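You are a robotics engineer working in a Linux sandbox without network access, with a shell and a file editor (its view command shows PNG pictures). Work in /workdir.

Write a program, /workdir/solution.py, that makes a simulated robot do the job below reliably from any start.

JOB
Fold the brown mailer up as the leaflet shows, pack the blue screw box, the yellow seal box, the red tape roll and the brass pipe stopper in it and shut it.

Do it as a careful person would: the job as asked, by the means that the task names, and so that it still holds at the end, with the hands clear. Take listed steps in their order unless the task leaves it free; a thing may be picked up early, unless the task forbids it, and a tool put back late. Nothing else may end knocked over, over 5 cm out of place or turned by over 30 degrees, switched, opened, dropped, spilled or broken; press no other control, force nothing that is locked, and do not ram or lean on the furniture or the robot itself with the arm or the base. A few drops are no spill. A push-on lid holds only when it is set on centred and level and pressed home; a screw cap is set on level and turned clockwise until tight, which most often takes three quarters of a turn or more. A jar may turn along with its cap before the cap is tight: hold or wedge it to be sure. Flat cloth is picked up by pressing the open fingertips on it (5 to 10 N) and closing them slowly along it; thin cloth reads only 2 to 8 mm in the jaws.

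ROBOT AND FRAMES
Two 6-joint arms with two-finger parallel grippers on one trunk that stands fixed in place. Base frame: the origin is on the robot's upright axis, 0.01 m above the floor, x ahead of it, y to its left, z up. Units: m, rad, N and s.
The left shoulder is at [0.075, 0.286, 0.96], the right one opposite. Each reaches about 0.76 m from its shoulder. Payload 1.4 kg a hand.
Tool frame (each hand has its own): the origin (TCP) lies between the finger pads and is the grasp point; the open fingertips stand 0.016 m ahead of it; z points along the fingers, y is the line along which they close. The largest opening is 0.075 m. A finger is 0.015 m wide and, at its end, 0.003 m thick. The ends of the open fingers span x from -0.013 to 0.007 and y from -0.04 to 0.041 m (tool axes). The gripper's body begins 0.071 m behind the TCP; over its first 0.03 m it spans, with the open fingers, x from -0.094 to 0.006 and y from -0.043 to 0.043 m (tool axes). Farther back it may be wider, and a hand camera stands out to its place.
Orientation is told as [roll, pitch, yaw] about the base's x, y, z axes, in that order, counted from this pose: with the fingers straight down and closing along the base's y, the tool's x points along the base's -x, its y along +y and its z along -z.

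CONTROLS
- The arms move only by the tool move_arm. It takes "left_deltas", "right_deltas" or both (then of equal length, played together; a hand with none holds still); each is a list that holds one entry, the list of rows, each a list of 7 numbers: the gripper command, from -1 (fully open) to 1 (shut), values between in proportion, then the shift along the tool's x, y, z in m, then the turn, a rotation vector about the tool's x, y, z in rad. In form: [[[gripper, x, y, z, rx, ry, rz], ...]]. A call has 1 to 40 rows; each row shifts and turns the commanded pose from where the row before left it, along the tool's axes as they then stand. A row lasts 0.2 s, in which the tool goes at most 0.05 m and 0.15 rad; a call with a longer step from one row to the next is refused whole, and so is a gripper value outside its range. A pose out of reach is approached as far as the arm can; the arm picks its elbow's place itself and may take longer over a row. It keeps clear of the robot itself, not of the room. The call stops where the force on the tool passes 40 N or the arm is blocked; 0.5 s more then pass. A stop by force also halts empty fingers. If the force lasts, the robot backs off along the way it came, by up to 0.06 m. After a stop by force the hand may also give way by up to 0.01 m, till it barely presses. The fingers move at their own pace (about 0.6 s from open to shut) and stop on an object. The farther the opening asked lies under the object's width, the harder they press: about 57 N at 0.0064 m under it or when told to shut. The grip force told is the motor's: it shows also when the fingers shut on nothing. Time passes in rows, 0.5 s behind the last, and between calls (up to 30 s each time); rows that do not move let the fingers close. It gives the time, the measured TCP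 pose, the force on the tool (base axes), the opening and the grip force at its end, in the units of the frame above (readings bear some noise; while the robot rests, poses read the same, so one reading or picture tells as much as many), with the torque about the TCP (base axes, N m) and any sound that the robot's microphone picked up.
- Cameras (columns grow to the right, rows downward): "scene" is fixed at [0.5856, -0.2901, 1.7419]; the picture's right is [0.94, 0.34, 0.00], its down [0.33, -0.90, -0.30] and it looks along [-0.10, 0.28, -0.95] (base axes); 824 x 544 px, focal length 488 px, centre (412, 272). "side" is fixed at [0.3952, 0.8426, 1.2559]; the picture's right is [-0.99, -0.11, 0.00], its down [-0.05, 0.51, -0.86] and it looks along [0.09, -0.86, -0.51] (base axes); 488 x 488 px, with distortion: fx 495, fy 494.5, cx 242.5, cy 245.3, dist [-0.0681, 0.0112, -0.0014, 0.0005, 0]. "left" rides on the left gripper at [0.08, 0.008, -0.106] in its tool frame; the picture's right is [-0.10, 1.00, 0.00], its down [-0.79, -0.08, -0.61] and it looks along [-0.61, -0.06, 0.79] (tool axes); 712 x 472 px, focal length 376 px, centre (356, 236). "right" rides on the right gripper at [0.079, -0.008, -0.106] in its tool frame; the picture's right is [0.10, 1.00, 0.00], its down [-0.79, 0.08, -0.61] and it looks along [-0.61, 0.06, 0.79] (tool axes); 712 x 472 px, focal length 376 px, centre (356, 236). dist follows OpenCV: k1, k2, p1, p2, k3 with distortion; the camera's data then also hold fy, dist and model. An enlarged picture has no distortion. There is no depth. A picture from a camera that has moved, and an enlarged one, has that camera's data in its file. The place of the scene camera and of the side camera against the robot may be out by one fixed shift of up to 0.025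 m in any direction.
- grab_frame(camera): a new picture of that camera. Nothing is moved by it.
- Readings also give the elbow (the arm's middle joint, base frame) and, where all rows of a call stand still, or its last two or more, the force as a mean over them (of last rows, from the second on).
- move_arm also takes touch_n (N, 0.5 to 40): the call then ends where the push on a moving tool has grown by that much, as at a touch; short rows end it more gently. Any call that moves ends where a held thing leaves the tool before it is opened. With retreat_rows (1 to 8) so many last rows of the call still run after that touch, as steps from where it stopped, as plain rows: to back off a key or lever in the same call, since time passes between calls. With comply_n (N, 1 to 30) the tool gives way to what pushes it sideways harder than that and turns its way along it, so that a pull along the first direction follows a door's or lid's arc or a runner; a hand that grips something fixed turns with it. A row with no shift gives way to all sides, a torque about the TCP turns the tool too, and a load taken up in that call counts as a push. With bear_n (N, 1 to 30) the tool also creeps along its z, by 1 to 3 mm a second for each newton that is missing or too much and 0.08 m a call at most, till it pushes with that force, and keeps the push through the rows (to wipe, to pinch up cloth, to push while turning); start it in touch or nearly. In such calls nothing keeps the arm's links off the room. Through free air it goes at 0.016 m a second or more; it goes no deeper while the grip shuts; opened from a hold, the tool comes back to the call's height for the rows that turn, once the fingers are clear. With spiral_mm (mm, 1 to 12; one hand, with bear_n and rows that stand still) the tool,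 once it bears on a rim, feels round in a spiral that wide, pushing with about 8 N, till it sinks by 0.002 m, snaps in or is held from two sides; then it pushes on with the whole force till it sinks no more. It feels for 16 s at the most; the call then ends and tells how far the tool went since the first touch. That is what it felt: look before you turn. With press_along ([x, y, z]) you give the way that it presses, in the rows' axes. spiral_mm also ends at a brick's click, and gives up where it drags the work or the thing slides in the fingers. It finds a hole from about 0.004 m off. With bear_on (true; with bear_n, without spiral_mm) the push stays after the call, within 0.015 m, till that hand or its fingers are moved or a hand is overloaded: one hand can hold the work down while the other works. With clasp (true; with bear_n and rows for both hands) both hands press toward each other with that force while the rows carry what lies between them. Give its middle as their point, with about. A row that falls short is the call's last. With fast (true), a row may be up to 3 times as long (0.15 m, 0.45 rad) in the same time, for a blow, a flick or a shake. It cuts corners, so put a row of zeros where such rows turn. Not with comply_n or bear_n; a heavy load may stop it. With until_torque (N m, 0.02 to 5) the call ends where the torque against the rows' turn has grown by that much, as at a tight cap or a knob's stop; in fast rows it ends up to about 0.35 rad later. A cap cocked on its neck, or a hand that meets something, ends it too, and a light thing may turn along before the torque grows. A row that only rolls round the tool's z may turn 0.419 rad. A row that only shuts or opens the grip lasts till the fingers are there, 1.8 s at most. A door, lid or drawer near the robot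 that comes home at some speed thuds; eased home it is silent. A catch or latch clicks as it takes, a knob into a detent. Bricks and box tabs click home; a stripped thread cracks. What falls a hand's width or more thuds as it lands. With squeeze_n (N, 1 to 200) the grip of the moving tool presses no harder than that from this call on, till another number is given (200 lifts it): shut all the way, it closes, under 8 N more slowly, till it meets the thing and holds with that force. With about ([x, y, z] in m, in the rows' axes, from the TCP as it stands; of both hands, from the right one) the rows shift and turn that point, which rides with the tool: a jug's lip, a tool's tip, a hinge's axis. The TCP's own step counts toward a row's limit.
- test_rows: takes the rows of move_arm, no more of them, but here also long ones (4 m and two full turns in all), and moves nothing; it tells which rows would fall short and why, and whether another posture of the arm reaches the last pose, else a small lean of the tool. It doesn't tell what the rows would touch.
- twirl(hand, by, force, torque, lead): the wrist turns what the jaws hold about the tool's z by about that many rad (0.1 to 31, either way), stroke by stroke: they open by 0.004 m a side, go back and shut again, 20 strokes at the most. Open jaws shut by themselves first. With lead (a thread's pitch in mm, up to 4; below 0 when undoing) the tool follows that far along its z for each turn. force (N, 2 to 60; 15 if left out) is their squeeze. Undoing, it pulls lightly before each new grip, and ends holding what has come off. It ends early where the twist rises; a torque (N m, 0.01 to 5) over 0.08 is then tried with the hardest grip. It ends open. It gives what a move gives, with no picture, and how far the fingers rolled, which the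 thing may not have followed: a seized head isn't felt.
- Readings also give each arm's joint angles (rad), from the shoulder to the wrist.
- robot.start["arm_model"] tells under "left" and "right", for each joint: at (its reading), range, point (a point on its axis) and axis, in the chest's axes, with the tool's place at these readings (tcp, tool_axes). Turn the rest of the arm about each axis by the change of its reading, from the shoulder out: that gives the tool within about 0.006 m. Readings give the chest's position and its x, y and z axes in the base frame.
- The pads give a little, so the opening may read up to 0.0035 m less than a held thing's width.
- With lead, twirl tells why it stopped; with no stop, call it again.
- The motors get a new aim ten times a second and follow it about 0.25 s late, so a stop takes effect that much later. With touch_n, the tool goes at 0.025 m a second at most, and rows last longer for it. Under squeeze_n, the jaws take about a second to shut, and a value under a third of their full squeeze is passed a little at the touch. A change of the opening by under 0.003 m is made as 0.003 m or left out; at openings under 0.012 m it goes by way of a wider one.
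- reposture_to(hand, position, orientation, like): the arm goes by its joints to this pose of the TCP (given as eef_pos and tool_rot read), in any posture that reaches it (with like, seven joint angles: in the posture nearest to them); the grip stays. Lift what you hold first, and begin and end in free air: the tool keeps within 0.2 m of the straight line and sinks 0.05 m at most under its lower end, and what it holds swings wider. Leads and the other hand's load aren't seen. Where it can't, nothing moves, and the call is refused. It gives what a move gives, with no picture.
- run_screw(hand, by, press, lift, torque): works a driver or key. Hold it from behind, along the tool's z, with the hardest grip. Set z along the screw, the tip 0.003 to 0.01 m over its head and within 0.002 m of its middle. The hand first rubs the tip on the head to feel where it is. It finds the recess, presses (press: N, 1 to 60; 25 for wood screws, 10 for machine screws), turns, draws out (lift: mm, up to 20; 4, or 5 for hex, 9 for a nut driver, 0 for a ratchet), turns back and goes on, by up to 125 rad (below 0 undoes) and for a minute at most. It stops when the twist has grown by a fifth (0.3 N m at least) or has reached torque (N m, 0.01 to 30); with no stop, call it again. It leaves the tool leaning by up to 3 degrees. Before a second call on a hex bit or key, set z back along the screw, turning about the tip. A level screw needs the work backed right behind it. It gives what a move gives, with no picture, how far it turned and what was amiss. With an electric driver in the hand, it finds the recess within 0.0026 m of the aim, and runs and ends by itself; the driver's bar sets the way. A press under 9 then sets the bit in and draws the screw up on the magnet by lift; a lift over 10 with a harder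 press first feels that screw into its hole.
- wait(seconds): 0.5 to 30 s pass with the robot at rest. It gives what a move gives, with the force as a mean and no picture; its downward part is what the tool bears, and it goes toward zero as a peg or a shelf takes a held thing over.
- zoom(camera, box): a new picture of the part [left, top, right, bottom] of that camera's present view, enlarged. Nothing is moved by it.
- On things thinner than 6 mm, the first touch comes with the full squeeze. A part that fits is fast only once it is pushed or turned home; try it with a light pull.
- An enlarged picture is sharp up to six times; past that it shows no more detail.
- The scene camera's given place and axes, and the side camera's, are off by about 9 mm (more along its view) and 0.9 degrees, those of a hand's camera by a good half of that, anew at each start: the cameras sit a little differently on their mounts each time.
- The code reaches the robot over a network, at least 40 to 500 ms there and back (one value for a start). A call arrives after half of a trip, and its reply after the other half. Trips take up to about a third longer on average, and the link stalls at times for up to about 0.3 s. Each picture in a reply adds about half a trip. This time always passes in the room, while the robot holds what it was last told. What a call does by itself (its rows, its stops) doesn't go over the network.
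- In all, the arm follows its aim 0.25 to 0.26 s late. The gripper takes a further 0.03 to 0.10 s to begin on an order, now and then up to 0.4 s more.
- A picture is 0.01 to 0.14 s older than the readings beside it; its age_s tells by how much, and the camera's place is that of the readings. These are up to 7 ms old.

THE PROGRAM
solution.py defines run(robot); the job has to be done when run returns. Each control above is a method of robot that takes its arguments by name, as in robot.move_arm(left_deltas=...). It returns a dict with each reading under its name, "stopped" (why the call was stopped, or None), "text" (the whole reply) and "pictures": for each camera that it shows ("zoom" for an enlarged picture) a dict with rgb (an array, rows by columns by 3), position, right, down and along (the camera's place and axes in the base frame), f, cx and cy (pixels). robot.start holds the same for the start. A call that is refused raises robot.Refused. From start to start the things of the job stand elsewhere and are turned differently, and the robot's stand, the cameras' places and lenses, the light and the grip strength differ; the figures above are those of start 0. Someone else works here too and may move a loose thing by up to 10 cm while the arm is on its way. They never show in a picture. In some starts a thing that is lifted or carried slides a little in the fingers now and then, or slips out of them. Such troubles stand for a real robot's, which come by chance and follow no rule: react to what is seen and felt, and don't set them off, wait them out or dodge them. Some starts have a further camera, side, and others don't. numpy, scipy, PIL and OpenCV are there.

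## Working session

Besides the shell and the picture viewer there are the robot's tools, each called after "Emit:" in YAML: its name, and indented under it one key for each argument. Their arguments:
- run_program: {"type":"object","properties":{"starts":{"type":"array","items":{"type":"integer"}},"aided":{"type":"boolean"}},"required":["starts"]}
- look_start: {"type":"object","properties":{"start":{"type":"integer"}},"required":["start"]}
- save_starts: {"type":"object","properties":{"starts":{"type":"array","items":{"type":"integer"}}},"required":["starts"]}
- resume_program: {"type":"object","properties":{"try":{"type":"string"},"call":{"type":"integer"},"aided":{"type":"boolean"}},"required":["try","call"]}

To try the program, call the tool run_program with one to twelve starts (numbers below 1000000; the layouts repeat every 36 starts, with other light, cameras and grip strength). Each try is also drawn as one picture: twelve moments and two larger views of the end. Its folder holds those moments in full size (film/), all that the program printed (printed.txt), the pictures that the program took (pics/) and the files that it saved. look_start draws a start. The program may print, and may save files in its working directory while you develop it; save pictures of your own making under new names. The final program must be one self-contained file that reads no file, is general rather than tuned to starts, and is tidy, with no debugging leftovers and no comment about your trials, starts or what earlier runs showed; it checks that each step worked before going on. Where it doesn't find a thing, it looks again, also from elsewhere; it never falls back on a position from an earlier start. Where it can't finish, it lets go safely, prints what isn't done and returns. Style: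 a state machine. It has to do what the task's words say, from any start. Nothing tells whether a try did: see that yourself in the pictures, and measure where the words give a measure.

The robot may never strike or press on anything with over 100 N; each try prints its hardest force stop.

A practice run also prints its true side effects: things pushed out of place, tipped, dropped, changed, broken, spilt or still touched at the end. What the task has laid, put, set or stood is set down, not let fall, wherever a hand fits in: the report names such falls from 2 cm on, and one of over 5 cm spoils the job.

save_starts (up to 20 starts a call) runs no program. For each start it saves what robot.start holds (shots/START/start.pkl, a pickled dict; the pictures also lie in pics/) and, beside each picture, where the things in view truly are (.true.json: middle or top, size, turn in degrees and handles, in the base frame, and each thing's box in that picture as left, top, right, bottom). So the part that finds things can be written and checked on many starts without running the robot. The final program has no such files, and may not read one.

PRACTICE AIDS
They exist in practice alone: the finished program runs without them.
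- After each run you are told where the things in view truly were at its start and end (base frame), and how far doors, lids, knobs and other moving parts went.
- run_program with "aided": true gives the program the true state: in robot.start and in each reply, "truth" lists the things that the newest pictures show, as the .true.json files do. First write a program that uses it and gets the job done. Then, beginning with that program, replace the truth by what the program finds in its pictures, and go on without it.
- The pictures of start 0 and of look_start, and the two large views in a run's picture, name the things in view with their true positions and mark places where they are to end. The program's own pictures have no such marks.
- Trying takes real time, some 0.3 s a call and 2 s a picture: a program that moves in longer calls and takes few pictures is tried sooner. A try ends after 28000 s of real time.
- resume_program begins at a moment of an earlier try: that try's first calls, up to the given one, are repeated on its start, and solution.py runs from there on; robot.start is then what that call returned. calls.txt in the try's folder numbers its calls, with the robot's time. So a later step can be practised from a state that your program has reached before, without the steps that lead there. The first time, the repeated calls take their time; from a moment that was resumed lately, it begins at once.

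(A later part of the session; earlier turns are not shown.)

```bash
cd /workdir && cat src/10_geometry.py src/20_arm.py src/30_mailer.py src/35_things.py
```

```text
"""Folds a flat mailer blank into a box, packs four things into it and shuts it.

Lengths are in mm, forces in N; angles are in degrees except for joint angles.
"""
import re
from dataclasses import dataclass, field, replace
from itertools import islice, product

import cv2
import numpy as np
from scipy import ndimage
from scipy.optimize import least_squares
from scipy.spatial import ConvexHull
from scipy.spatial.distance import cdist
from scipy.spatial.transform import Rotation

# ---------------------------------------------------------------- geometry

DEG = np.pi / 180
X, Y, Z = np.eye(3)


def sin(angle):
    return np.sin(angle * DEG)


def cos(angle):
    return np.cos(angle * DEG)


def dot(a, b):
    return (a * b).sum(-1)


def cross(a, b):
    a, b = np.asarray(a), np.asarray(b)
    return a[..., [1, 2, 0]] * b[..., [2, 0, 1]] - a[..., [2, 0, 1]] * b[..., [1, 2, 0]]


def norm(v):
    return np.sqrt(np.square(v).sum(-1))


def unit(v):
    v = np.asarray(v, float)
    return v / np.maximum(norm(v), 1e-9)[..., None]


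def turn(axis, radians, origin=(0, 0, 0)):
    """Frames at origin, turned about the coordinate axis of that number."""
    radians = np.asarray(radians, float)
    out = np.zeros(radians.shape + (4, 4))
    i, j = (axis + 1) % 3, (axis + 2) % 3
    out[..., axis, axis] = out[..., 3, 3] = 1
    out[..., i, i] = out[..., j, j] = np.cos(radians)
    out[..., j, i] = np.sin(radians)
    out[..., i, j] = -np.sin(radians)
    out[..., :3, 3] = origin
    return out


def shift(x=0., y=0., z=0.):
    return turn(0, 0, (x, y, z))


def level(x, y, z, yaw):
    return turn(2, yaw * DEG, (x, y, z))


def heading(frame):
    return np.arctan2(frame[1, 0], frame[0, 0]) / DEG


def axes(origin, x, z):
    """The frame with this z axis whose x axis lies nearest to the one given."""
    y = unit(cross(z, x))
    out = shift(*origin)
    out[:3, :3] = np.c_[cross(y, unit(z)), y, unit(z)]
    return out


def from_vector(v):
    out = shift(*v[:3])
    out[:3, :3] = Rotation.from_rotvec(np.asarray(v[3:6]) * DEG).as_matrix()
    return out


def to_vector(frame):
    return np.r_[frame[:3, 3], Rotation.from_matrix(frame[:3, :3]).as_rotvec() / DEG]


inv = np.linalg.inv


def apply(frame, points):
    return np.asarray(points, float) @ frame[:3, :3].T + frame[:3, 3]


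def between(a, b, part):
    return a @ from_vector(to_vector(inv(a) @ b) * part)


def box_distance(points, low, high):
    d = np.maximum(np.asarray(low) - points, points - np.asarray(high))
    return norm(np.maximum(d, 0)) + np.minimum(d.max(-1), 0)


def fence(points):
    """The half planes that bound the convex hull of these points in x and y."""
    return ConvexHull(points[:, :2], qhull_options='QJ').equations


def outside(planes, points):
    return (points[..., :2] @ planes[:, :2].T + planes[:, 2]).max(-1)


class Setback(Exception):
    """A step did not work."""
# ---------------------------------------------------------------- arms

SIDES = ('left', 'right')
OPEN = 75
TIP = np.array([0, 0, 17.2])
PALM = np.array([7, 0, -66.])
SERVO = np.array([250, 300, 200, 12.8, 12.8, 10.2])         # N m / rad
FLEX = np.array([.04, .04, .04, .35, .45, .4]) * DEG        # behind the motors, per N m
PLAY = np.array([.1, .1, .15, .2, .2, .2]) * DEG
MASSES = [(1, 1.47, (0, 0, 130)), (2, .98, (120, 0, 55)), (3, .47, (60, 0, 50)),
          (4, .4, (35, 0, 0)), (5, .75, (5, 0, 75))]
TRUNK = [((-200, -432, 790), (166, 432, 882)), ((-140, -40, 0), (5, 40, 2000))]
FINGER = np.array([(1, 1, 12, 3), (3, 3, -4, 4), (-17, 3, -4, 4), (0, 6, -22, 6), (-33, 6, -22, 6),
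                   (-2, 8, -40, 8), (-25, 8, -40, 8), (-49, 8, -40, 8), (-5, 11, -58, 11),
                   (-45, 11, -58, 11), (-85, 11, -62, 11), (-3, 13, -76, 12), (-45, 13, -76, 12),
                   (-87, 13, -76, 12)], float)
ENDS, BLADES = 3, 17      # so many of an arm's balls, the first ones, cover its load and fingertips, and its blades
CAMERA = 53             # the number of the ball that covers its camera


@dataclass
class Step:
    """Where the tool shall truly be, and the force that it shall exert with its point `at`."""
    pose: np.ndarray
    width: float
    force: np.ndarray = field(default_factory=lambda: np.zeros(3))
    at: np.ndarray = field(default_factory=lambda: TIP)
    angles: dict = field(default_factory=dict)      # the folds that have changed by this step
    place: np.ndarray = None                        # where the mailer has been drawn to by then

    def moved(self, by):
        return replace(self, pose=by @ self.pose)

    def back(self, distance, width):
        return replace(self, pose=self.pose @ shift(z=-distance), width=width, force=np.zeros(3))

    def folding(self, angles):
        return replace(self, angles=angles)


def rod(a, b, radius, count):
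    return np.c_[np.linspace(a, b, count), np.full(count, radius)]


def carried(frames, point):
    return (frames[..., :3, :3] @ np.asarray(point, float)[..., None])[..., 0] + frames[..., :3, 3]


class Arm:
    """Kinematics, give and calibration of one arm; all of it works on stacks of poses too."""

    def __init__(self, side, start):
        self.side = side
        self.sign = 1 if side == 'left' else -1
        self.shoulder = np.array([60, 300 * self.sign, 960.])
        self.low, self.high = np.delete(start['arm_model'][side]['range'], 2, 0).T
        self.offset, self.flex, self.tip = np.zeros(6), FLEX, TIP
        self.note(start)
        self.mount = inv(self.read) @ camera_pose(start['pictures'][side])
        self.drawn_mount = self.mount.copy()
        self.order, self.opening, self.squeeze = self.read, self.width, 200
        self.load = 0       # radius of the thing that the hand carries

    def note(self, reply):
        def reading(name):
            return np.array(reply[f'{self.side}_{name}'])
        self.read = shift(*reading('eef_pos') * 1000)
        self.read[:3, :3] = Rotation.from_euler('xyz', reading('tool_rot')).as_matrix() * [-1, 1, -1]
        self.force, self.torque = reading('ft_force'), reading('wrist_torque')
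        self.width = float(reading('width')) * 1000

    def links(self, q):
        s, q = self.sign, np.moveaxis(q, -1, 0)
        out = [turn(2, -s * q[0], self.shoulder)]
        for step in (turn(1, q[1], (20, 0, 0)), turn(1, q[2] - np.pi / 2, (0, 0, 264)),
                     turn(1, q[3], (245, 0, 60)), turn(2, s * (q[4] - np.pi / 2), (74, 0, 0)),
                     turn(1, np.pi / 2) @ turn(2, -s * q[5]), shift(44, 0, 166.3)):
            out.append(out[-1] @ step)
        return out

    def tool(self, q):
        return self.links(q)[-1]

    def joints(self, pose):
        s, x, z = self.sign, pose[..., :3, 0], pose[..., :3, 2]
        wrist = pose[..., :3, 3] - 44 * x - 166.3 * z - self.shoulder
        outward = unit(wrist * [1, 1, 0])
        across = cross(Z, outward)
        lean = np.clip(dot(z, across), -1, 1)
        link = unit(z - lean[..., None] * across)
        under = cross(across, link)
        far, high = dot(wrist - 74 * link, outward) - 20, (wrist - 74 * link)[..., 2]
        upper, fore = 264, np.hypot(245, 60)
        bend = np.arccos(np.clip((far ** 2 + high ** 2 - upper ** 2 - fore ** 2) / (2 * upper * fore), -1, 1))
        second = np.arctan2(far, high) - np.arctan2(fore * np.sin(bend), upper + fore * np.cos(bend))
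        third = bend + np.arctan2(60, 245)
        return np.stack([-s * np.arctan2(outward[..., 1], outward[..., 0]), second, third,
                         np.arctan2(-link[..., 2], dot(link, outward)) - second - third + np.pi / 2,
                         np.pi / 2 + s * np.arcsin(lean),
                         -s * np.arctan2(dot(cross(under, x), z), dot(under, x))], -1)

    def leeway(self, q):
        """How far, in rad, the joints are from their stops and the elbow from being stretched."""
        return np.minimum(np.minimum(q - self.low, self.high - q).min(-1), q[..., 2] - .5)

    def torques(self, links, point, force, torque=(0, 0, 0)):
        s = self.sign
        lines = [(2, -s), (1, 1), (1, 1), (1, 1), (2, s), (2, -s)]
        return np.stack([k * dot(link[..., :3, i], cross(point - link[..., :3, 3], force) / 1000 + torque)
                         for link, (i, k) in zip(links, lines)], -1)

    def sag(self, q, load=0.):
        """What the joints truly stand at beyond their readings."""
        links = self.links(q)
        for k, mass, centre in MASSES:
            load = load + self.torques(links, carried(links[k], centre), -9.81 * mass * Z) * (np.arange(6) <= k)
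        return self.offset + self.flex * load + PLAY * np.tanh(load / .2)

    def pose(self, loaded=True):
        """The tool's true pose by the last readings."""
        q = self.joints(self.read)
        load = self.torques(self.links(q), self.read[:3, 3], self.force, self.torque)
        return self.tool(q + self.sag(q, load * loaded))

    def aim(self, steps):
        """For each step the true joint angles, and those that have to be ordered for it."""
        poses = np.array([step.pose for step in steps])
        q = self.joints(poses)
        load = self.torques(self.links(q), carried(poses, [step.at for step in steps]),
                            -np.array([step.force for step in steps]))
        return q, q - self.sag(q, load) - load / SERVO

    def balls(self, q, width):
        """Centres and radii of balls that cover the arm, from the fingertips up."""
        half = np.r_[FINGER + [0, width / 2, 0, 0],
                     [(x, y, -76, 12) for x in (-3, -30, -60, -87) for y in (10, 32)]]
        hand = np.r_[[(0, 0, 6, self.load)], np.stack([half, half * [1, -1, 1, 1]], 1).reshape(-1, 4),
                     rod((-44, 0, -105), (-44, 0, -170), 30, 4), rod((0, 0, -125), (60, 0, -125), 8, 4),
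                     [(89, 0, -118, 24)]]
        parts = [(6, hand), (3, rod((74, 0, 45), (74, 0, 85), 32, 3)), (3, rod((0, 0, 0), (40, 0, 50), 38, 3)),
                 (2, rod((10, 0, 60), (215, 0, 60), 35, 7)), (1, rod((0, 0, 90), (0, 0, 264), 42, 5))]
        links = self.links(q)
        return (np.concatenate([carried(links[k][..., None, :, :], part[:, :3]) for k, part in parts], -2),
                np.concatenate([part[:, 3] for _, part in parts]))
# ---------------------------------------------------------------- the mailer
# Its frame lies in the middle of the base: x toward the right wall, y toward the lid, z up.

CARD = 2.8
SIGN = {'left': -1, 'right': 1}


@dataclass
class Panel:
    parent: str
    pivot: tuple        # a point on the crease
    outward: tuple      # from the crease across the panel, as the blank lies flat
    outline: list       # counterclockwise


def mirrored(outline):
    return [(-x, y) for x, y in reversed(outline)]


def cut_panels():
    def whole(half):
        return half + mirrored(half)
    panels = {
        'base': Panel('', (0, 0), (0, 1), whole([(93.2, -56.5), (93.2, 56.5)])),
        'front wall': Panel('base', (0, -56.5), (0, -1),
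                            whole([(4, -110.8), (8, -113.5), (11, -120.7), (90, -120.7), (90, -56.5)])),
        'back wall': Panel('base', (0, 56.5), (0, 1), whole([(90, 56.5), (90, 121.5)])),
        'lid': Panel('back wall', (0, 121.5), (0, 1), whole([(82, 121.5), (82, 231.3)])),
        'tuck': Panel('lid', (0, 231.3), (0, 1),
                      whole([(77.3, 231.3), (77.3, 269), (75.7, 277), (71.4, 283.4), (65, 287.8), (57, 289.3)]))}
    ear = [(90, 59.5), (138, 59.5), (142, 63.5), (142, 102.7), (117.8, 116.8), (90, 118.7)]
    right = {
        'front ear': ('front wall', (90, -80), [(x, -y) for x, y in reversed(ear)]),
        'back ear': ('back wall', (90, 80), ear),
        'outer wall': ('base', (93.2, 0),
                       [(93.2, -56.5), (97, -57.7), (158.2, -57.7), (158.2, 57.7), (97, 57.7), (93.2, 56.5)]),
        'wall top': ('{} outer wall', (158.2, 0), [(158.2, -53.7), (165.2, -53.5), (165.2, 53.5), (158.2, 53.7)]),
        'inner wall': ('{} wall top', (165.2, 0), [(165.2, -53.5), (227, -50.7), (227, 50.7), (165.2, 53.5)]),
        'wing': ('lid', (82, 187), [(82, 123.7), (91, 125), (100, 128.5), (109.5, 135), (119, 144),
                                    (128.5, 156), (137.7, 170.5), (137.7, 204.5), (82, 224)])}
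    for (side, k), (name, (parent, (x, y), outline)) in product(SIGN.items(), right.items()):
        panels[f'{side} {name}'] = Panel(parent.format(side), (k * x, y), (k, 0),
                                         outline if k > 0 else mirrored(outline))
    return panels


PANELS = cut_panels()
NAMES = list(PANELS)
SLOTS = [[(x, y), (x, y + 23.6), (x + 4.7, y + 23.6), (x + 4.7, y)] for x in (-88.7, 84) for y in (-41.3, 17.7)]


def draw_plan():
    """The number of the panel at each half millimetre of the flat blank, or -1."""
    plan = np.full((1200, 1200), -1, np.int16)
    for number, outline in [*enumerate(panel.outline for panel in PANELS.values()), *product([-1], SLOTS)]:
        cv2.fillPoly(plan, [np.round(np.array(outline) * 2 + 600).astype(np.int32)], number)
    return plan


PLAN = draw_plan()


def panel_at(points):
    column, row = np.moveaxis(np.clip(np.round(points[..., :2] * 2 + 600), 0, 1199).astype(int), -1, 0)
    return PLAN[row, column]


def sample_edges():
    """Points along the rims of all panels: panel number, place, outward direction, cut or crease."""
    rows = []
    for number, outline in [*enumerate(panel.outline for panel in PANELS.values()), *product([0], SLOTS)]:
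        corners = np.c_[outline, np.zeros(len(outline))]
        for a, b in zip(corners, np.roll(corners, -1, 0)):
            along = unit(b - a)
            if norm(b - a) > 8:
                rows += [(number, *a + along * s, *cross(along, Z)) for s in np.arange(2, norm(b - a) - 1.5, 3)]
    rows = np.array(rows)
    rows = rows[(abs(rows[:, 1]) < 226) | (abs(abs(rows[:, 2]) - 29.5) > 13)]       # leave the tabs out
    return rows[:, 0].astype(int), rows[:, 1:4], rows[:, 4:], panel_at(rows[:, 1:4] + rows[:, 4:]) < 0


EDGE_PANEL, EDGE_POINT, EDGE_OUT, EDGE_CUT = sample_edges()


def panel_frames(angles):
    """What takes each panel from its place in the flat blank to where these fold angles put it."""
    frames = {'': np.eye(4)}
    for name, panel in PANELS.items():
        x, y = panel.outward
        fold = turn(abs(x), (y - x) * angles.get(name, 0) * DEG, (*panel.pivot, 0))
        frames[name] = frames[panel.parent] @ fold @ shift(-panel.pivot[0], -panel.pivot[1])
    return np.array([frames[name] for name in NAMES])


def first_hit(frames, eye, points):
    """Where the rays from the eye through the points first meet card: 1 is at the point."""
    nearest = np.full(len(points), np.inf)
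    for number, back in enumerate(inv(frames)):
        start, way = apply(back, eye), (points - eye) @ back[:3, :3].T
        part = -start[2] / np.where(abs(way[:, 2]) < 1e-9, 1e-9, way[:, 2])
        hit = (part > 0) & (panel_at(start + part[:, None] * way) == number)
        nearest = np.minimum(nearest, np.where(hit, part, np.inf))
    return nearest


BOUNDS = np.array([[[[*pick(panel.outline, 0), k * CARD / 2]] for panel in PANELS.values()]
                   for pick, k in ((np.min, -1), (np.max, 1))])


def card_distance(frames, points):
    local = (points.reshape(-1, 3) - frames[:, None, :3, 3]) @ frames[:, :3, :3]
    return box_distance(local, *BOUNDS).min(0).reshape(points.shape[:-1])


def span(name):
    """How far a panel reaches from its crease."""
    panel = PANELS[name]
    return dot(np.subtract(panel.outline, panel.pivot), panel.outward).max()


def crease(name, angles=None, along=0):
    """The frame of a panel's crease: x outward in its parent's plane, y along it, z to the inside."""
    panel = PANELS[name]
    parent = panel_frames(angles or {})[NAMES.index(panel.parent)]
    return parent @ axes((*panel.pivot, 0), (*panel.outward, 0), Z) @ shift(y=along)


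def rest_after(angle):
    """The angle to which a crease springs back after it has been held at this one for a while."""
    return .6 * angle


def moment(name, angle, rest=0):
    """The N mm that it takes to bend a crease on from its rest to this angle."""
    length = np.ptp(dot(np.array(PANELS[name].outline), PANELS[name].outward[::-1]))
    return 2.8 * length * (angle - max(rest, rest_after(angle - 15))) * DEG
# ---------------------------------------------------------------- loose things

def rounded(size, radius):
    """Points round a rectangle with rounded corners, and the outward direction at each."""
    angles = (np.arange(0, 360, 90)[:, None] + np.linspace(.01, 89.99, 7)).ravel()
    outward = np.c_[cos(angles), sin(angles), 0 * angles]
    return np.sign(outward) * (np.array(size) / 2 - radius) + radius * outward, outward


@dataclass
class Kind:
    hues: tuple
    size: tuple
    rounding: float = 0
    label: float = 0        # width of the white strip on its top
    taper: float = 1        # of its top against its foot
    banded: bool = False    # its sides have another colour
    hollow: bool = False

    def skin(self):
        """The corners of its coloured faces about its middle, and where each one's face looks."""
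        ring, outward = rounded(self.size, self.rounding)
        up = np.tile(Z, (len(ring), 1))
        top, foot = ring * self.taper + up * self.size[2] / 2, ring - up * self.size[2] / 2
        faces = [(np.maximum(top, (-np.inf, self.label - self.size[1] / 2, 0)), up), (foot, -up)]
        return np.concatenate(faces if self.banded else faces + [(top, outward), (foot, outward)], 1)


TRAY = 'green tray'
KINDS = {'blue screw box': Kind((152, 205), (56, 32, 16), label=10),
         'yellow seal box': Kind((8, 45), (52, 36, 16), label=11.5),
         'red tape roll': Kind((-55, -6), (47, 47, 16), 23.5, banded=True),
         'brass pipe stopper': Kind((6, 55), (26, 26, 19), 13, taper=.8),
         TRAY: Kind((90, 150), (159, 219, 22), 12, hollow=True)}
GOODS = [name for name in KINDS if name != TRAY]


@dataclass
class Lying:
    """A loose thing as it lies: a level frame under its middle, and its size along that frame."""
    frame: np.ndarray
    size: np.ndarray
    rounding: float
    hollow: bool = False

    def moved(self, by):
        return replace(self, frame=by @ self.frame)

    def outline(self):
        ring = apply(self.frame, rounded(self.size, self.rounding)[0])
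        return np.linspace(ring, np.roll(ring, 1, 0), 6, endpoint=False).reshape(-1, 3)

    def beside(self, points):
        """How far the points lie from it as seen from above."""
        half = self.size[:2] / 2 - self.rounding
        return box_distance(apply(inv(self.frame), points)[..., :2], -half, half) - self.rounding

    def distance(self, points):
        aside = abs(self.beside(points) + 2) - 2 if self.hollow else self.beside(points)
        return box_distance(np.stack([aside, points[..., 2] - self.frame[2, 3] - self.size[2]], -1), -np.inf, 0)
```

```bash
cd /workdir && cat src/40_vision.py
```

```text
# ---------------------------------------------------------------- pictures

BROWN = .34     # log(red / blue) of the card beyond that of grey things


def camera_pose(picture):
    return axes(np.array(picture['position']) * 1000, picture['right'], picture['along'])


def disc(size):
    return cv2.getStructuringElement(cv2.MORPH_ELLIPSE, (size, size))


class View:
    """A picture with its camera and its colour features."""

    def __init__(self, picture, pose):
        self.pose, self.rgb = pose, np.asarray(picture['rgb'])
        self.focal = np.array([picture['f'], picture.get('fy') or picture['f']])
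        self.centre = np.array([picture['cx'], picture['cy']])
        self.size = np.array(self.rgb.shape[1::-1])
        if picture.get('dist') is not None:
            lens = np.r_[np.c_[np.diag(self.focal), self.centre - .5], [Z]]
            self.rgb = cv2.undistort(self.rgb, lens, np.array(picture['dist'], float))
        red, green, blue = np.moveaxis(cv2.GaussianBlur(self.rgb.astype(np.float32), (0, 0), .7) + 3, -1, 0)
        self.light = np.log((red + green + blue) / 3)
        warm, fresh = np.log(red / blue), np.log(green / np.sqrt(red * blue))
        sound = (green > 60) & (red < 250)
        counts = ndimage.gaussian_filter1d(np.histogram(warm[sound], 100, (-.2, .8))[0] * 1., 2) + 1
        grey = -.195 + .01 * np.argmax(np.sqrt(counts[:50]) + np.sqrt(counts[34:84]))
        self.warm, self.fresh = warm - np.float32(grey), fresh - np.median(fresh[abs(fresh) < .15])
        likely = (abs(self.fresh) < .1) & (self.warm < 2 * BROWN)
        self.card = np.clip(self.warm / BROWN, 0, 1) * likely
        self.brown = red - np.float32(np.exp(grey)) * blue
        self.seen = np.ones(red.shape, np.float32)

    def project(self, points, pose=None):
        local = apply(inv(self.pose if pose is None else pose), points)
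        depth = local[..., 2]
        return self.centre + self.focal * local[..., :2] / np.maximum(depth, 1)[..., None], depth

    def rays(self, pixels):
        flat = (np.asarray(pixels, float) - self.centre) / self.focal
        return np.concatenate([flat, np.ones(flat.shape[:-1] + (1,))], -1) @ self.pose[:3, :3].T

    def on_plane(self, pixels, height):
        rays = self.rays(pixels)
        return self.pose[:3, 3] + rays * ((height - self.pose[2, 3]) / np.minimum(rays[..., 2:], -1e-3))

    @staticmethod
    def sample(image, pixels):
        pixels = np.clip(pixels - .5, -9, 9999).astype(np.float32)
        return cv2.remap(image, pixels.reshape(len(pixels), -1, 2), None, cv2.INTER_LINEAR).reshape(pixels.shape[:-1])

    def coloured(self, hues):
        hue = (np.arctan2(self.fresh, self.warm) / DEG - hues[0]) % 360
        mask = ((hue < hues[1] - hues[0]) & (np.hypot(self.fresh, self.warm - .15) > .5)).astype(np.uint8)
        return cv2.morphologyEx(cv2.morphologyEx(mask, cv2.MORPH_OPEN, disc(3)), cv2.MORPH_CLOSE, disc(5))

    def hide_balls(self, centres, radii):
        for pixel, depth, radius in zip(*self.project(centres), radii):
            if depth > radius + 20:
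                cv2.circle(self.seen, pixel.astype(int).tolist(), int(self.focal[0] * (radius + 14) / depth), 0, -1)

    def hide_hand(self, tool, width):
        blade = [(7, -1, 17), (-6, -1, 17), (7, 4, 17), (-6, 4, 17),
                 (7, -1, -66), (-80, -1, -66), (7, 26, -66), (-80, 26, -66)]
        body = list(product((9, -99), (-max(44, width / 2 + 26), max(44, width / 2 + 26)), (-63, -110)))
        for corners in [(np.array(blade) + [0, width / 2, 0]) * [1, k, 1] for k in (1, -1)] + [body]:
            hull = cv2.convexHull(self.project(apply(tool, corners))[0].astype(np.int32))
            cv2.fillPoly(self.seen, [hull], 0)
            cv2.polylines(self.seen, [hull], True, 0, 9)


def find_apex(view, near):
    """The pixel of the fingertip that points up the picture near this one."""
    left, top = int(near[0]) - 36, int(near[1]) - 36
    patch = cv2.GaussianBlur(view.rgb[top:top + 84, left:left + 72, 0].astype(np.float32), (0, 0), .6)
    patch = cv2.resize(patch, None, fx=4, fy=4, interpolation=cv2.INTER_CUBIC)
    dark, bright = np.percentile(patch[-40:], 10), np.median(patch[:120])
    limit = dark + .4 * (bright - dark)
    for _ in range(3):
        labels, _ = ndimage.label(cv2.morphologyEx((patch < limit).astype(np.uint8), cv2.MORPH_OPEN,
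                                                   cv2.getStructuringElement(cv2.MORPH_ELLIPSE, (13, 13))))
        counts = np.bincount(labels[-1], minlength=2)[1:]
        rows, columns = np.nonzero(labels == counts.argmax() + 1)
        if not counts.any() or rows.min() < 8:
            return None
        end = rows.min()
        crown = columns[rows < end + 14]
        middle = int(crown.mean())
        dark = np.median(patch[rows, columns][rows < end + 50])
        bright = np.median(patch[max(0, end - 24):end - 6, max(0, middle - 24):middle + 24])
        limit = (dark + bright) / 2
    if bright < 1.5 * dark or np.ptp(crown) > 44:
        return None
    return np.array([left + (crown.mean() + .5) / 4, top + np.sort(rows)[12] / 4])


def find_camera_place(view, mount):
    """Where on the tool the hand's camera sits, by the tips of the open fingers."""
    tips = np.array([(6, -OPEN / 2 - 1.5, 15.5), (6, OPEN / 2 + 1.5, 15.5)])
    pixels = [find_apex(view, near) for near in view.project(tips, mount)[0]]
    if any(pixel is None for pixel in pixels):
        return None
    rays = view.rays(pixels) @ view.pose[:3, :3] @ mount[:3, :3].T
    lengths = np.linalg.lstsq(np.c_[-rays[0], rays[1]], tips[1] - tips[0], rcond=None)[0]
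    return (tips - rays * lengths[:, None]).mean(0)


class Rims:
    """The rims of the mailer that a view should show: outlines, and cut edges in front of card."""

    def __init__(self, view, place, angles, only=None):
        frames, eye = place @ panel_frames(angles), view.pose[:3, 3]
        index = np.flatnonzero(np.isin(EDGE_PANEL, only)) if only else np.arange(len(EDGE_PANEL))
        own = frames[EDGE_PANEL[index]]
        middle, face = carried(own, EDGE_POINT[index]), own[:, :3, 2]
        out = carried(own, EDGE_OUT[index]) - own[:, :3, 3]
        raised = middle[:, 2] > place[2, 3] + 6
        bare = EDGE_CUT[index] & raised & (dot(out, unit(eye - middle)) > .3)
        lift = np.sign(dot(face, eye - middle)) * CARD / 2 * ~bare
        points = middle + face * lift[:, None]
        pixel, depth = view.project(points)
        normal = unit((view.project(points + cross(face, out))[0] - pixel)[:, ::-1] * [-1, 1])
        normal *= np.sign(dot(normal, view.project(points + out)[0] - pixel))[:, None]
        shown = (depth > 30) & (view.sample(view.seen, pixel) > .9) & (first_hit(frames, eye, points) > 1 - 5 / depth)
        beside = normal * np.clip(2 * view.focal[0] / np.maximum(depth, 1), 2, 5)[:, None]
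        outer, inner = (np.isfinite(first_hit(frames, eye, eye + view.rays(pixel + k * beside))) for k in (1, -2))
        outline = inner & ~outer
        keep = shown & (outline | bare)
        self.panel, self.flat = EDGE_PANEL[index][keep], (EDGE_POINT[index] + lift[:, None] * Z)[keep]
        self.pixel, self.normal, self.outline, self.depth = pixel[keep], normal[keep], outline[keep], depth[keep]

    def search(self, view, reach):
        """For each rim point how many pixels outward the picture shows it, and how clearly."""
        blur = max(1., reach / 10)
        steps = np.arange(-reach - 3 * blur - 4, reach + 3 * blur + 4.1, .5)
        line = self.pixel[:, None] + self.normal[:, None] * steps[:, None]
        beside = 1.5 * self.normal[:, None, ::-1] * [-1, 1]

        def profile(image, sigma, order=0):
            values = sum(view.sample(image, line + k * beside) for k in (-1, 0, 1)) / 3
            return ndimage.gaussian_filter1d(values, 2 * sigma, 1, order) * (5 * sigma) ** order
        step = np.clip(-profile(view.card, blur + 1, 1), 0, 1)
        sharp = -profile(view.brown, blur, 1) / np.maximum(profile(view.brown, blur).max(1, keepdims=True), 8)
        groove = profile(view.light, max(blur, 2), 2) * profile(view.card, 5) * .8
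        score = np.where(self.outline[:, None], np.minimum(3 * step, 1) * sharp, groove)
        score *= (profile(view.seen, blur + 1) > .97) * (abs(steps) <= reach)
        rows, best = np.arange(len(score)), (score * (1 - .4 * (steps / reach) ** 2)).argmax(1)
        before, peak, after = (score[rows, best + k] for k in (-1, 0, 1))
        fine = np.clip(.25 * (before - after) / np.minimum(before - 2 * peak + after, -1e-6), -.5, .5)
        return steps[best] + fine, peak * (before > 0) * (after > 0)


def find_mailer(view, place, angles, reach, turns):
    """The mailer's rough place on the table, up to reach away and turned by one of the turns."""
    cell, half = 3, 120
    span = np.arange(-half - reach // cell, half + reach // cell + 1) * cell
    ground = apply(place, np.stack([*np.meshgrid(span, span), np.zeros((len(span),) * 2)], -1))
    pixels, depth = view.project(ground)
    shown = (np.clip(4 * view.sample(view.card, pixels) - 2, -1, 1) * view.sample(view.seen, pixels) * (depth > 30))
    inner = ground[reach // cell:, reach // cell:][:2 * half + 1, :2 * half + 1]
    shape = np.isfinite(first_hit(place @ panel_frames(angles), view.pose[:3, 3], inner.reshape(-1, 3)))
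    shape = shape.reshape(inner.shape[:2]).astype(np.float32)
    found = []
    for angle in turns:
        turned = cv2.warpAffine(shape, cv2.getRotationMatrix2D((half, half), -float(angle), 1), shape.shape)
        scores = cv2.matchTemplate(shown.astype(np.float32), turned, cv2.TM_CCORR)
        away = span[half:len(span) - half]
        scores -= .5 * np.hypot(*np.meshgrid(away, away)) + abs(angle)
        row, column = np.unravel_index(scores.argmax(), scores.shape)
        found.append((scores.max(), away[column], away[row], 0, angle))
    return place @ level(*max(found)[1:])


def find_angle(view, place, angles, name, choices):
    """Of the choices, the fold angle at which the picture shows most of that panel's rims."""
    scores = []
    for angle in choices:
        rims = Rims(view, place, {**angles, name: angle}, [NAMES.index(name)])
        scores.append((np.minimum(rims.search(view, 5)[1], .6) - .15).sum() if len(rims.panel) else 0)
    return choices[np.argmax(scores)], max(scores)


@dataclass
class Fit:
    place: np.ndarray
    angles: dict
    matched: np.ndarray     # rim points of each panel that the picture shows where they should be
    share: float            # of all rim points that it should show


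def fit_mailer(view, place, angles, doubt, free=(), reaches=(14, 8, 4, 3, 3)):
    """Moves the mailer's place, within about doubt, and the free angles onto the picture's edges."""
    def state(v):
        return place @ from_vector(v), {**angles, **{n: angles.get(n, 0) + d for n, d in zip(loose, v[6:])}}
    loose = {**{name: 1.5 for name, angle in angles.items() if abs(angle) > 5}, **dict.fromkeys(free, 10)}
    spread = np.r_[doubt, list(loose.values())]
    v = np.zeros(len(spread))
    for reach in reaches:
        rims = Rims(view, *state(v))
        if len(rims.panel) < 10:
            return Fit(place, angles, np.zeros(len(NAMES)), 0)
        offset, clarity = rims.search(view, reach)
        target = rims.pixel + rims.normal * offset[:, None]
        weight = (clarity > .25) * np.where(rims.outline, 1, .5)

        def misses(v):
            moved, folds = state(v)
            points = carried((moved @ panel_frames(folds))[rims.panel], rims.flat)
            return np.r_[dot(view.project(points)[0] - target, rims.normal) * weight, 2 * v / spread]

        def loss(squares):
            out = np.array([np.log1p(squares), 1 / (1 + squares), 0 * squares])
            out[0, -len(v):], out[1, -len(v):] = squares[-len(v):], 1
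            return out
        v = least_squares(misses, v, loss=loss, f_scale=reach / 5, max_nfev=8).x
    good = (weight > 0) & (abs(misses(v)[:-len(v)]) < 2)
    return Fit(*state(v), np.bincount(rims.panel[good], minlength=len(NAMES)), good.mean())


def fit_thing(view, kind, stance, start, rim):
    """Moves a thing that rests in this stance from start onto the rim of a patch; gives how well it fits, and it."""
    size = abs(stance[:3, :3]) @ kind.size
    points, normals = (apply(stance, part) for part in kind.skin())
    points[:, 2] += size[2] / 2
    scale = view.project(start[:3, 3])[1] / view.focal[0]

    def shown(frame):
        facing = dot(normals, unit(apply(inv(frame), view.pose[:3, 3]) - points))
        return view.project(apply(frame, points[facing >= min(.12, np.quantile(facing, .8))]))[0]

    def gaps(v):
        return (outside(fence(shown(start @ level(*v[:2], 0, v[2]))), rim) + .5) * scale
    v, slack = np.zeros(3), 1 + scale + size.max() / 80
    for soft in (size.max() / 5, 2 * slack):      # what hides a part of the thing only draws the patch's rim inward
        v = least_squares(lambda v: np.maximum(gap := gaps(v), soft * np.tanh(gap / soft)), v, max_nfev=10).x
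    frame = start @ level(*v[:2], 0, v[2])
    areas = [cv2.contourArea(cv2.convexHull(np.float32(pixels))) for pixels in (rim, shown(frame))]
    return (np.exp(-(gaps(v) / slack) ** 2 / 2).mean() * min(areas) / max(areas),
            Lying(frame, size, kind.rounding * round(abs(stance[2, 2])), kind.hollow))


def find_patches(view, kind, floor):
    """Rim and foot of each patch that has about a kind's colour and size; floor tells the height under a point."""
    patches = []
    for contour in cv2.findContours(view.coloured(kind.hues), cv2.RETR_EXTERNAL, cv2.CHAIN_APPROX_NONE)[0]:
        corners = cv2.convexHull(contour)[:, 0]
        ring = np.r_[corners, corners[:1]] + .5
        lengths = np.r_[0, np.cumsum(norm(np.diff(ring, axis=0)))]
        rim = np.stack([np.interp(np.linspace(0, lengths[-1], 60), lengths, part) for part in ring.T], -1)
        height = floor(view.on_plane(rim.mean(0), floor(0 * Z) + kind.size[2] / 2))
        middle = view.on_plane(rim.mean(0), height + kind.size[2] / 2)
        share = cv2.contourArea(corners) * (view.project(middle)[1] / view.focal[0]) ** 2 / np.prod(kind.size[:2])
        if .15 < share < 2.5 and norm(middle[:2]) < 1100:
            patches.append((abs(np.log(share)), rim, np.r_[middle[:2], height]))
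    return [patch[1:] for patch in sorted(patches, key=lambda patch: patch[0])[:4]]


def find_thing(view, kind, floor):
    """The thing of this kind that fits one of the patches best, or None."""
    patches = find_patches(view, kind, floor)
    for stances, need in (([np.eye(4)], .62), ([turn(0, np.pi), turn(0, np.pi / 2), turn(1, np.pi / 2)], .8)):
        score, lying = max((fit_thing(view, kind, stance, level(*foot, yaw), rim)
                            for (rim, foot), stance, yaw in product(patches, stances, range(0, 360, 45))),
                           key=lambda fit: fit[0], default=(0, None))
        view.score = score
        if score > need:
            return lying
    return None


def find_leaflet(view, place):
    """Points on the table around the largest printed area with brown drawings that is not the blank, or None."""
    pixels = np.stack(np.meshgrid(*map(np.arange, view.size)), -1) + .5
    ground = view.on_plane(pixels, place[2, 3])
    known = (panel_at(apply(inv(place), ground)) >= 0) | (view.fresh > .2) | (view.seen < .5)
    ink = (cv2.morphologyEx(view.light, cv2.MORPH_BLACKHAT, disc(7)) > .12) > cv2.dilate(np.uint8(known), disc(25))
    printed = cv2.morphologyEx(cv2.morphologyEx(np.uint8(ink), cv2.MORPH_CLOSE, disc(35)), cv2.MORPH_OPEN, disc(21))
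    drawn = ((view.card > .6) & (view.light > np.median(view.light) - .8)
             & (cv2.morphologyEx(view.light, cv2.MORPH_BLACKHAT, np.ones((41, 41))) > .3))
    labels = ndimage.label(printed)[0]
    counts = np.bincount(labels[drawn], minlength=2)[1:]
    return ground[labels == counts.argmax() + 1] if counts.max() > 400 else None
```

```bash
cd /workdir && cat src/50_cell.py
```

```text
# ---------------------------------------------------------------- moving and looking

PARKED = np.array([-65, -38, 130, 78, 90, 80]) * DEG       # folded up over the trunk
LEAFLET = 330       # height of the leaflet on its stand


def other(side):
    return SIDES[side == 'left']


class Cell:
    """The robot at the table, and what it knows about the mailer."""

    def __init__(self, robot):
        self.robot = robot
        self.arms = {side: Arm(side, robot.start) for side in SIDES}
        self.place = level(380, 0, 750, 0)      # the middle of the arms' reach: where the search begins
        self.height = self.place[2, 3]
        self.angles = {}
        self.things, self.packed = {}, {}       # the loose things by name: on the table, and in the mailer's frame
        self.handled = None                     # the one that a hand is meant to touch
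        self.leaflet = self.table = None        # fences round the leaflet and round what is known to be table
        self.scene_error = np.eye(4)
        self.shots = []
        self.heard = ''

    def call(self, name, **arguments):
        reply = getattr(self.robot, name)(**arguments)
        for side, arm in self.arms.items():
            if side + '_eef_pos' in reply:
                arm.note(reply)
        return reply

    def send(self, orders, pace, spin, squeeze):
        """Plays lists of (pose, opening), one for each hand, with at most pace and spin to a row."""
        marks = {side: [(self.arms[side].order, None)] for side in orders}
        for k in range(max(map(len, orders.values()))):
            goals = {side: path[min(k, len(path) - 1)] for side, path in orders.items()}
            ways = [to_vector(inv(marks[side][-1][0]) @ goals[side][0]) for side in orders]
            count = int(max(max(norm(way[:3]) / pace, norm(way[3:]) / spin) for way in ways) - 1e-6) + 1
            for side, (pose, opening) in goals.items():
                marks[side] += [(between(marks[side][-1][0], pose, (i + 1) / count), opening) for i in range(count)]
        rows = {side + '_deltas': [[[float(np.clip(1 - 2 * opening / OPEN, -1, 1)),
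                                     *(to_vector(inv(last) @ pose) * np.repeat([.001, DEG], 3)).tolist()]
                                    for (last, _), (pose, opening) in zip(path, path[1:41])]]
                for side, path in marks.items()}
        reply = self.call('move_arm', **rows, squeeze_n=squeeze)
        self.heard += str(reply.get('heard', ''))
        trouble = reply['stopped'] or 'out of reach' in reply['text'] and 'a pose was out of reach'
        eased = re.search(r'row (\d+).*left the tool', trouble or '')     # card that gives way feels like a loss
        done = int(eased[1]) if eased else 40
        rest = {side: path[done + 1:] or path[-1:] for side, path in marks.items()}
        for side, arm in self.arms.items():
            if side in marks:
                arm.order, arm.opening = marks[side][:done + 1][-1]
                arm.squeeze = squeeze
            if reply['stopped'] or trouble and side in marks:
                rest.setdefault(side, [(arm.order, arm.opening)])
                arm.order = arm.read
        if trouble and not eased:
            raise Setback(trouble)
        if eased or max(map(len, marks.values())) > done + 1:
            self.send(rest, pace, spin, squeeze)

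    def move(self, paths, pace=12, spin=6, squeeze=200):
        """Takes each hand named in paths through its steps."""
        orders = {}
        for side, steps in paths.items():
            arm = self.arms[side]
            q = arm.aim(steps)[1]
            if arm.leeway(q).min() < .005 or self.room(side, q, steps[0].width, None) < 0:
                raise Setback(f'the {side} arm cannot make this move')
            orders[side] = [(pose, step.width) for pose, step in zip(arm.tool(q), steps)]
        self.send(orders, pace, spin, squeeze)

    def sweep(self, side, steps=None):
        """Centres and radii of balls that cover an arm along these steps, or as it stands."""
        arm = self.arms[side]
        q = np.concatenate(arm.aim(steps)) if steps else arm.joints(np.array([arm.read, arm.order]))
        centres, radii = arm.balls(q, max(step.width for step in steps) if steps else arm.width)
        return centres.reshape(-1, 3), np.tile(radii, len(q))

    def room(self, side, q, width, beside):
        """The least distance of the arm, at these joint angles, from the trunk, itself and the balls beside it."""
        centres, radii = self.arms[side].balls(q, width)
        nearest = np.min([box_distance(centres, *box) for box in TRUNK], 0)
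        if beside:
            apart = cdist(centres.reshape(-1, 3), beside[0]) - beside[1]
            nearest = np.minimum(nearest, apart.min(1).reshape(nearest.shape) - 4)
        upper_arm = norm(centres[..., -5:, :] - centres[..., [CAMERA], :]).min() - radii[-1] - radii[CAMERA]
        return min((nearest - radii).min(), upper_arm)

    def clutter(self, points):
        """How far the points are from the loose things and from the leaflet."""
        far = [thing.distance(points) for name, thing in self.things.items() if name != self.handled]
        if self.leaflet is not None:
            far.append(np.maximum(outside(self.leaflet, points) - 20, points[..., 2] - self.height - LEAFLET))
        return np.min(far, 0, initial=1000)

    def clearance(self, side, q, step, first=0):
        """The least distance of the arm's balls from other things and, from the first on, from table and mailer."""
        centres, radii = self.arms[side].balls(q, step.width)
        frames = (self.place if step.place is None else step.place) @ panel_frames({**self.angles, **step.angles})
        nearest = np.minimum(card_distance(frames, centres), centres[..., 2] - self.place[2, 3])
        return min((nearest - radii)[..., first:].min(), (self.clutter(centres) - radii).min())

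    def ease(self, side, steps, beside=None, first=BLADES):
        """How comfortably a hand can make these steps, its first balls touching the work; below 0 it cannot."""
        arm, width = self.arms[side], max(step.width for step in steps)
        leeway = arm.leeway(arm.joints(np.array([step.pose for step in steps]))).min()
        if leeway < -.05:
            return leeway - 1
        true, ordered = arm.aim(steps)
        ease = min(arm.leeway(np.r_[true, ordered]).min(), self.room(side, np.r_[true, ordered], width, beside) / 150)
        return ease if ease < 0 else min(ease, *(self.clearance(side, *part, first) / 20 for part in zip(true, steps)))

    def travel(self, side, step, squeeze=200):
        """Takes a hand through free air to a step, keeping near the robot's middle."""
        arm, beside = self.arms[side], self.sweep(other(side))
        start, end = arm.joints(arm.order), arm.aim([step])[1][0]
        hand = Step(step.pose, max(arm.width, step.width))

        def free(q):
            return np.array([self.room(side, q, hand.width, beside), self.clearance(side, q + arm.offset, hand),
                             arm.leeway(q).min() * 500, 500 - abs(arm.tool(q)[..., 1, 3]).max()])

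        def raised(q, height):
            pose = arm.tool(q)
            inward = unit((arm.shoulder - pose[:3, 3]) * [1, 1, 0]) * height * .3
            return np.clip(arm.joints(shift(*inward + height * Z) @ pose), arm.low + .05, arm.high - .05)
        need, chance = np.minimum(15, np.minimum(free(start), free(end)) - [2, 2, 2, 30]), np.random.default_rng(0)
        routes = [[]] + [[raised(start, a), raised(end, b)]
                         for a, b in sorted(product((0, 50, 110, 180), repeat=2), key=sum)]
        routes += [[raised(start, a), raised((start + end) / 2, 100) + chance.normal(0, spread, 6), raised(end, b)]
                   for spread in np.linspace(.2, .6, 30) for a, b in product((0, 60), repeat=2)]
        for route in routes:
            marks = [start, *route, end]
            path = np.concatenate([np.linspace(a, b, int(abs(b - a).max() / .09) + 2)[1:]
                                   for a, b in zip(marks, marks[1:])])
            if all(free(path) >= need):
                self.send({side: [(pose, step.width) for pose in arm.tool(path)]}, 48, 8.4, squeeze)
                if norm(to_vector(inv(arm.order) @ arm.read) / np.repeat([8, 3], 3)) > 1 + arm.load:
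                    arm.order = arm.read
                return
        raise Setback(f'the {side} arm finds no free way')

    def park(self, *sides):
        for arm in map(self.arms.get, sides):
            if abs(arm.joints(arm.read) - PARKED).max() > .15:
                self.travel(arm.side, Step(arm.tool(PARKED + arm.offset), OPEN))

    def dwell(self, seconds=7):
        """Holds still while a bent crease takes its set."""
        self.call('wait', seconds=seconds)

    def view(self, camera, box=None):
        """A new picture, with the parts that the robot hides marked."""
        reply = (self.call('grab_frame', camera=camera) if box is None else
                 self.call('zoom', camera=camera, box=[int(edge) for edge in box]))
        picture = reply['pictures'][camera if box is None else 'zoom']
        if camera in SIDES:
            arm = self.arms[camera]
            view = View(picture, arm.pose(False) @ arm.mount)
            view.hide_hand(arm.pose(False), arm.width)
        else:
            view = View(picture, (self.scene_error if camera == 'scene' else np.eye(4)) @ camera_pose(picture))
            corners = view.project(np.array(list(product(*zip(*TRUNK[0])))))[0]
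            cv2.fillPoly(view.seen, [cv2.convexHull(corners[1::2].astype(np.int32))], 0)
        for side, arm in self.arms.items():
            if side != camera:
                view.hide_balls(*arm.balls(arm.joints(arm.pose(False)), arm.width))
        return view

    def overhead(self, point, radius):
        """An enlarged picture from the scene camera of what lies within radius of a point."""
        picture = self.robot.start['pictures']['scene']
        size = np.array(picture['rgb'].shape[1::-1])
        x, y, depth = apply(inv(self.scene_error @ camera_pose(picture)), point)
        half = size / size[1] * min(radius * picture['f'] / depth, size[1] / 2 - 1)
        middle = np.clip([picture['cx'], picture['cy']] + picture['f'] * np.array([x, y]) / depth, half, size - half)
        return self.view('scene', [*middle - half, *middle + half])

    def match(self, view, free=None, doubt=(10, 10, 1, .15, .15, 4)):
        """The best fit of the mailer to a view; free names panels and the angles that they may have."""
        flat, fits = level(*self.place[:2, 3], self.height, heading(self.place)), []
        for reach, turns in ((0, [0]), (45, range(-12, 13, 2)), (150, range(-40, 41, 2))):
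            place, angles = find_mailer(view, flat, self.angles, reach, turns) if reach else flat, dict(self.angles)
            if free:
                place = fit_mailer(view, place, angles, doubt, (), (14, 8, 4)).place
                for name, choices in free.items():
                    angles[name] = find_angle(view, place, angles, name, choices)[0]
            fits.append(fit_mailer(view, place, angles, doubt, list(free or ()), (14, 8, 4, 3, 3)[bool(free):]))
            if fits[-1].share > .75:
                break
        return max(fits, key=lambda fit: fit.share * fit.matched.sum() ** .5)

    def views(self, point, radius):
        """Pictures of what lies about a point: by the scene camera, then by each hand from above."""
        self.park(*SIDES)
        yield self.overhead(point, radius)
        for side, arm in self.arms.items():
            away = (point - arm.shoulder) * [1, 1, 0]
            x, y, _ = arm.shoulder + unit(away) * np.clip(norm(away) - 130, 250, 420)
            step = Step(level(x, y, self.height + 200, heading(axes(X, away, Z))) @ turn(1, np.pi), OPEN)
            if self.ease(side, [step], first=0) > .02:
                self.travel(side, step)
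                view = self.view(side)
                self.park(side)
                yield view

    def recognise(self, view, free=None):
        """Brings the mailer's place, and the free angles, up to date; tells whether the view shows the mailer."""
        fit = self.match(view, free)
        if fit.share < .5 or fit.matched.sum() < 40:
            return False
        self.place = fit.place
        self.angles.update({name: fit.angles[name] for name in free or () if fit.matched[NAMES.index(name)] > 5})
        return True

    def locate(self, free=None):
        """Finds the mailer again, with both hands out of the way."""
        if not any(self.recognise(view, free) for view in self.views(apply(self.place, (0, 50, 30)), 260)):
            raise Setback('the mailer is not to be seen')

    def inside(self, point):
        return box_distance(apply(inv(self.place), point)[:2], (-88, -56), (88, 56)) < 0

    def floor(self, name):
        """What tells how high the surface is on which this thing lies at a point."""
        def height(point):
            on_tray = name != TRAY and TRAY in self.things and self.things[TRAY].beside(point) < 0
            return self.height - CARD / 2 + (4 if on_tray else CARD * self.inside(point))
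        return height

    def search(self, name):
        """Finds a loose thing: where it was, where any camera shows its colour, or from elsewhere."""
        def views():
            if name in self.things:
                yield self.overhead(last, radius)
            for camera in sorted(set(self.robot.start['pictures']) - set(SIDES)):
                for _, foot in find_patches(self.view(camera), kind, floor):
                    yield from islice(self.views(foot, radius), 1 if camera == 'scene' else 3)
            yield from self.views(last, 2 * radius)
        kind, floor, radius = KINDS[name], self.floor(name), 100 + KINDS[name].size[1] / 3
        last = self.things[name].frame[:3, 3] if name in self.things else self.place[:3, 3]
        self.park(*SIDES)
        for view in views():
            if found := find_thing(view, kind, floor):
                self.things[name] = found
                return True
        return False

    def gauge(self, side, pose):
        """Takes one picture of the flat blank for the calibration of the arms."""
        arm = self.arms[side]
        self.travel(side, Step(pose, OPEN))
        view = self.view(side)
        flat = level(*self.place[:3, 3], heading(self.place))
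        fits = [fit_mailer(view, find_mailer(view, shift(z=rise) @ flat, {}, 75, range(-12, 13, 2)), {},
                           (20, 20, 20, 4, 4, 4), (), (30, 20, 14, 8, 4, 3, 3))
                for rise in ((0,) if any(shot[0] == side for shot in self.shots) else (-25, 0, 25))]
        fit = max(fits, key=lambda fit: fit.share)
        if fit.share > .7 and fit.matched.sum() > 80:
            self.shots.append((side, arm.joints(arm.read), inv(fit.place) @ view.pose,
                               find_camera_place(view, arm.drawn_mount)))
            self.calibrate()

    def calibrate(self):
        """Fits the joints' offsets, the cameras' mounts and the blank's place to the pictures taken."""
        for side, arm in self.arms.items():
            places = [shot[3] for shot in self.shots if shot[0] == side and shot[3] is not None]
            if places:
                arm.drawn_mount[:3, 3] = np.median(places, 0)
        rough, tips = level(*self.place[:3, 3], heading(self.place)), shift(6, 0, 15.5)

        def misses(v):
            self.place, out = rough @ level(*v[30:]), [v[:30] / np.tile(np.repeat([3, .3, .4], [6, 6, 3]), 2)]
            for arm, part in zip(self.arms.values(), v[:30].reshape(2, 15)):
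                arm.offset, arm.flex = part[:6] * DEG, FLEX * (1 + part[6:12])
                arm.mount = tips @ from_vector([0, 0, 0, *part[12:]]) @ inv(tips) @ arm.drawn_mount
                shots = [shot for shot in self.shots if shot[0] == arm.side]
                if shots:
                    q = np.array([shot[1] for shot in shots])
                    seen = self.place @ np.array([shot[2] for shot in shots]) @ inv(arm.mount)
                    out += [to_vector(d) / np.repeat([1, .3], 3) for d in inv(arm.tool(q + arm.sag(q))) @ seen]
            return np.concatenate(out)
        misses(least_squares(misses, np.zeros(34), loss='soft_l1', f_scale=2, max_nfev=12).x)
```

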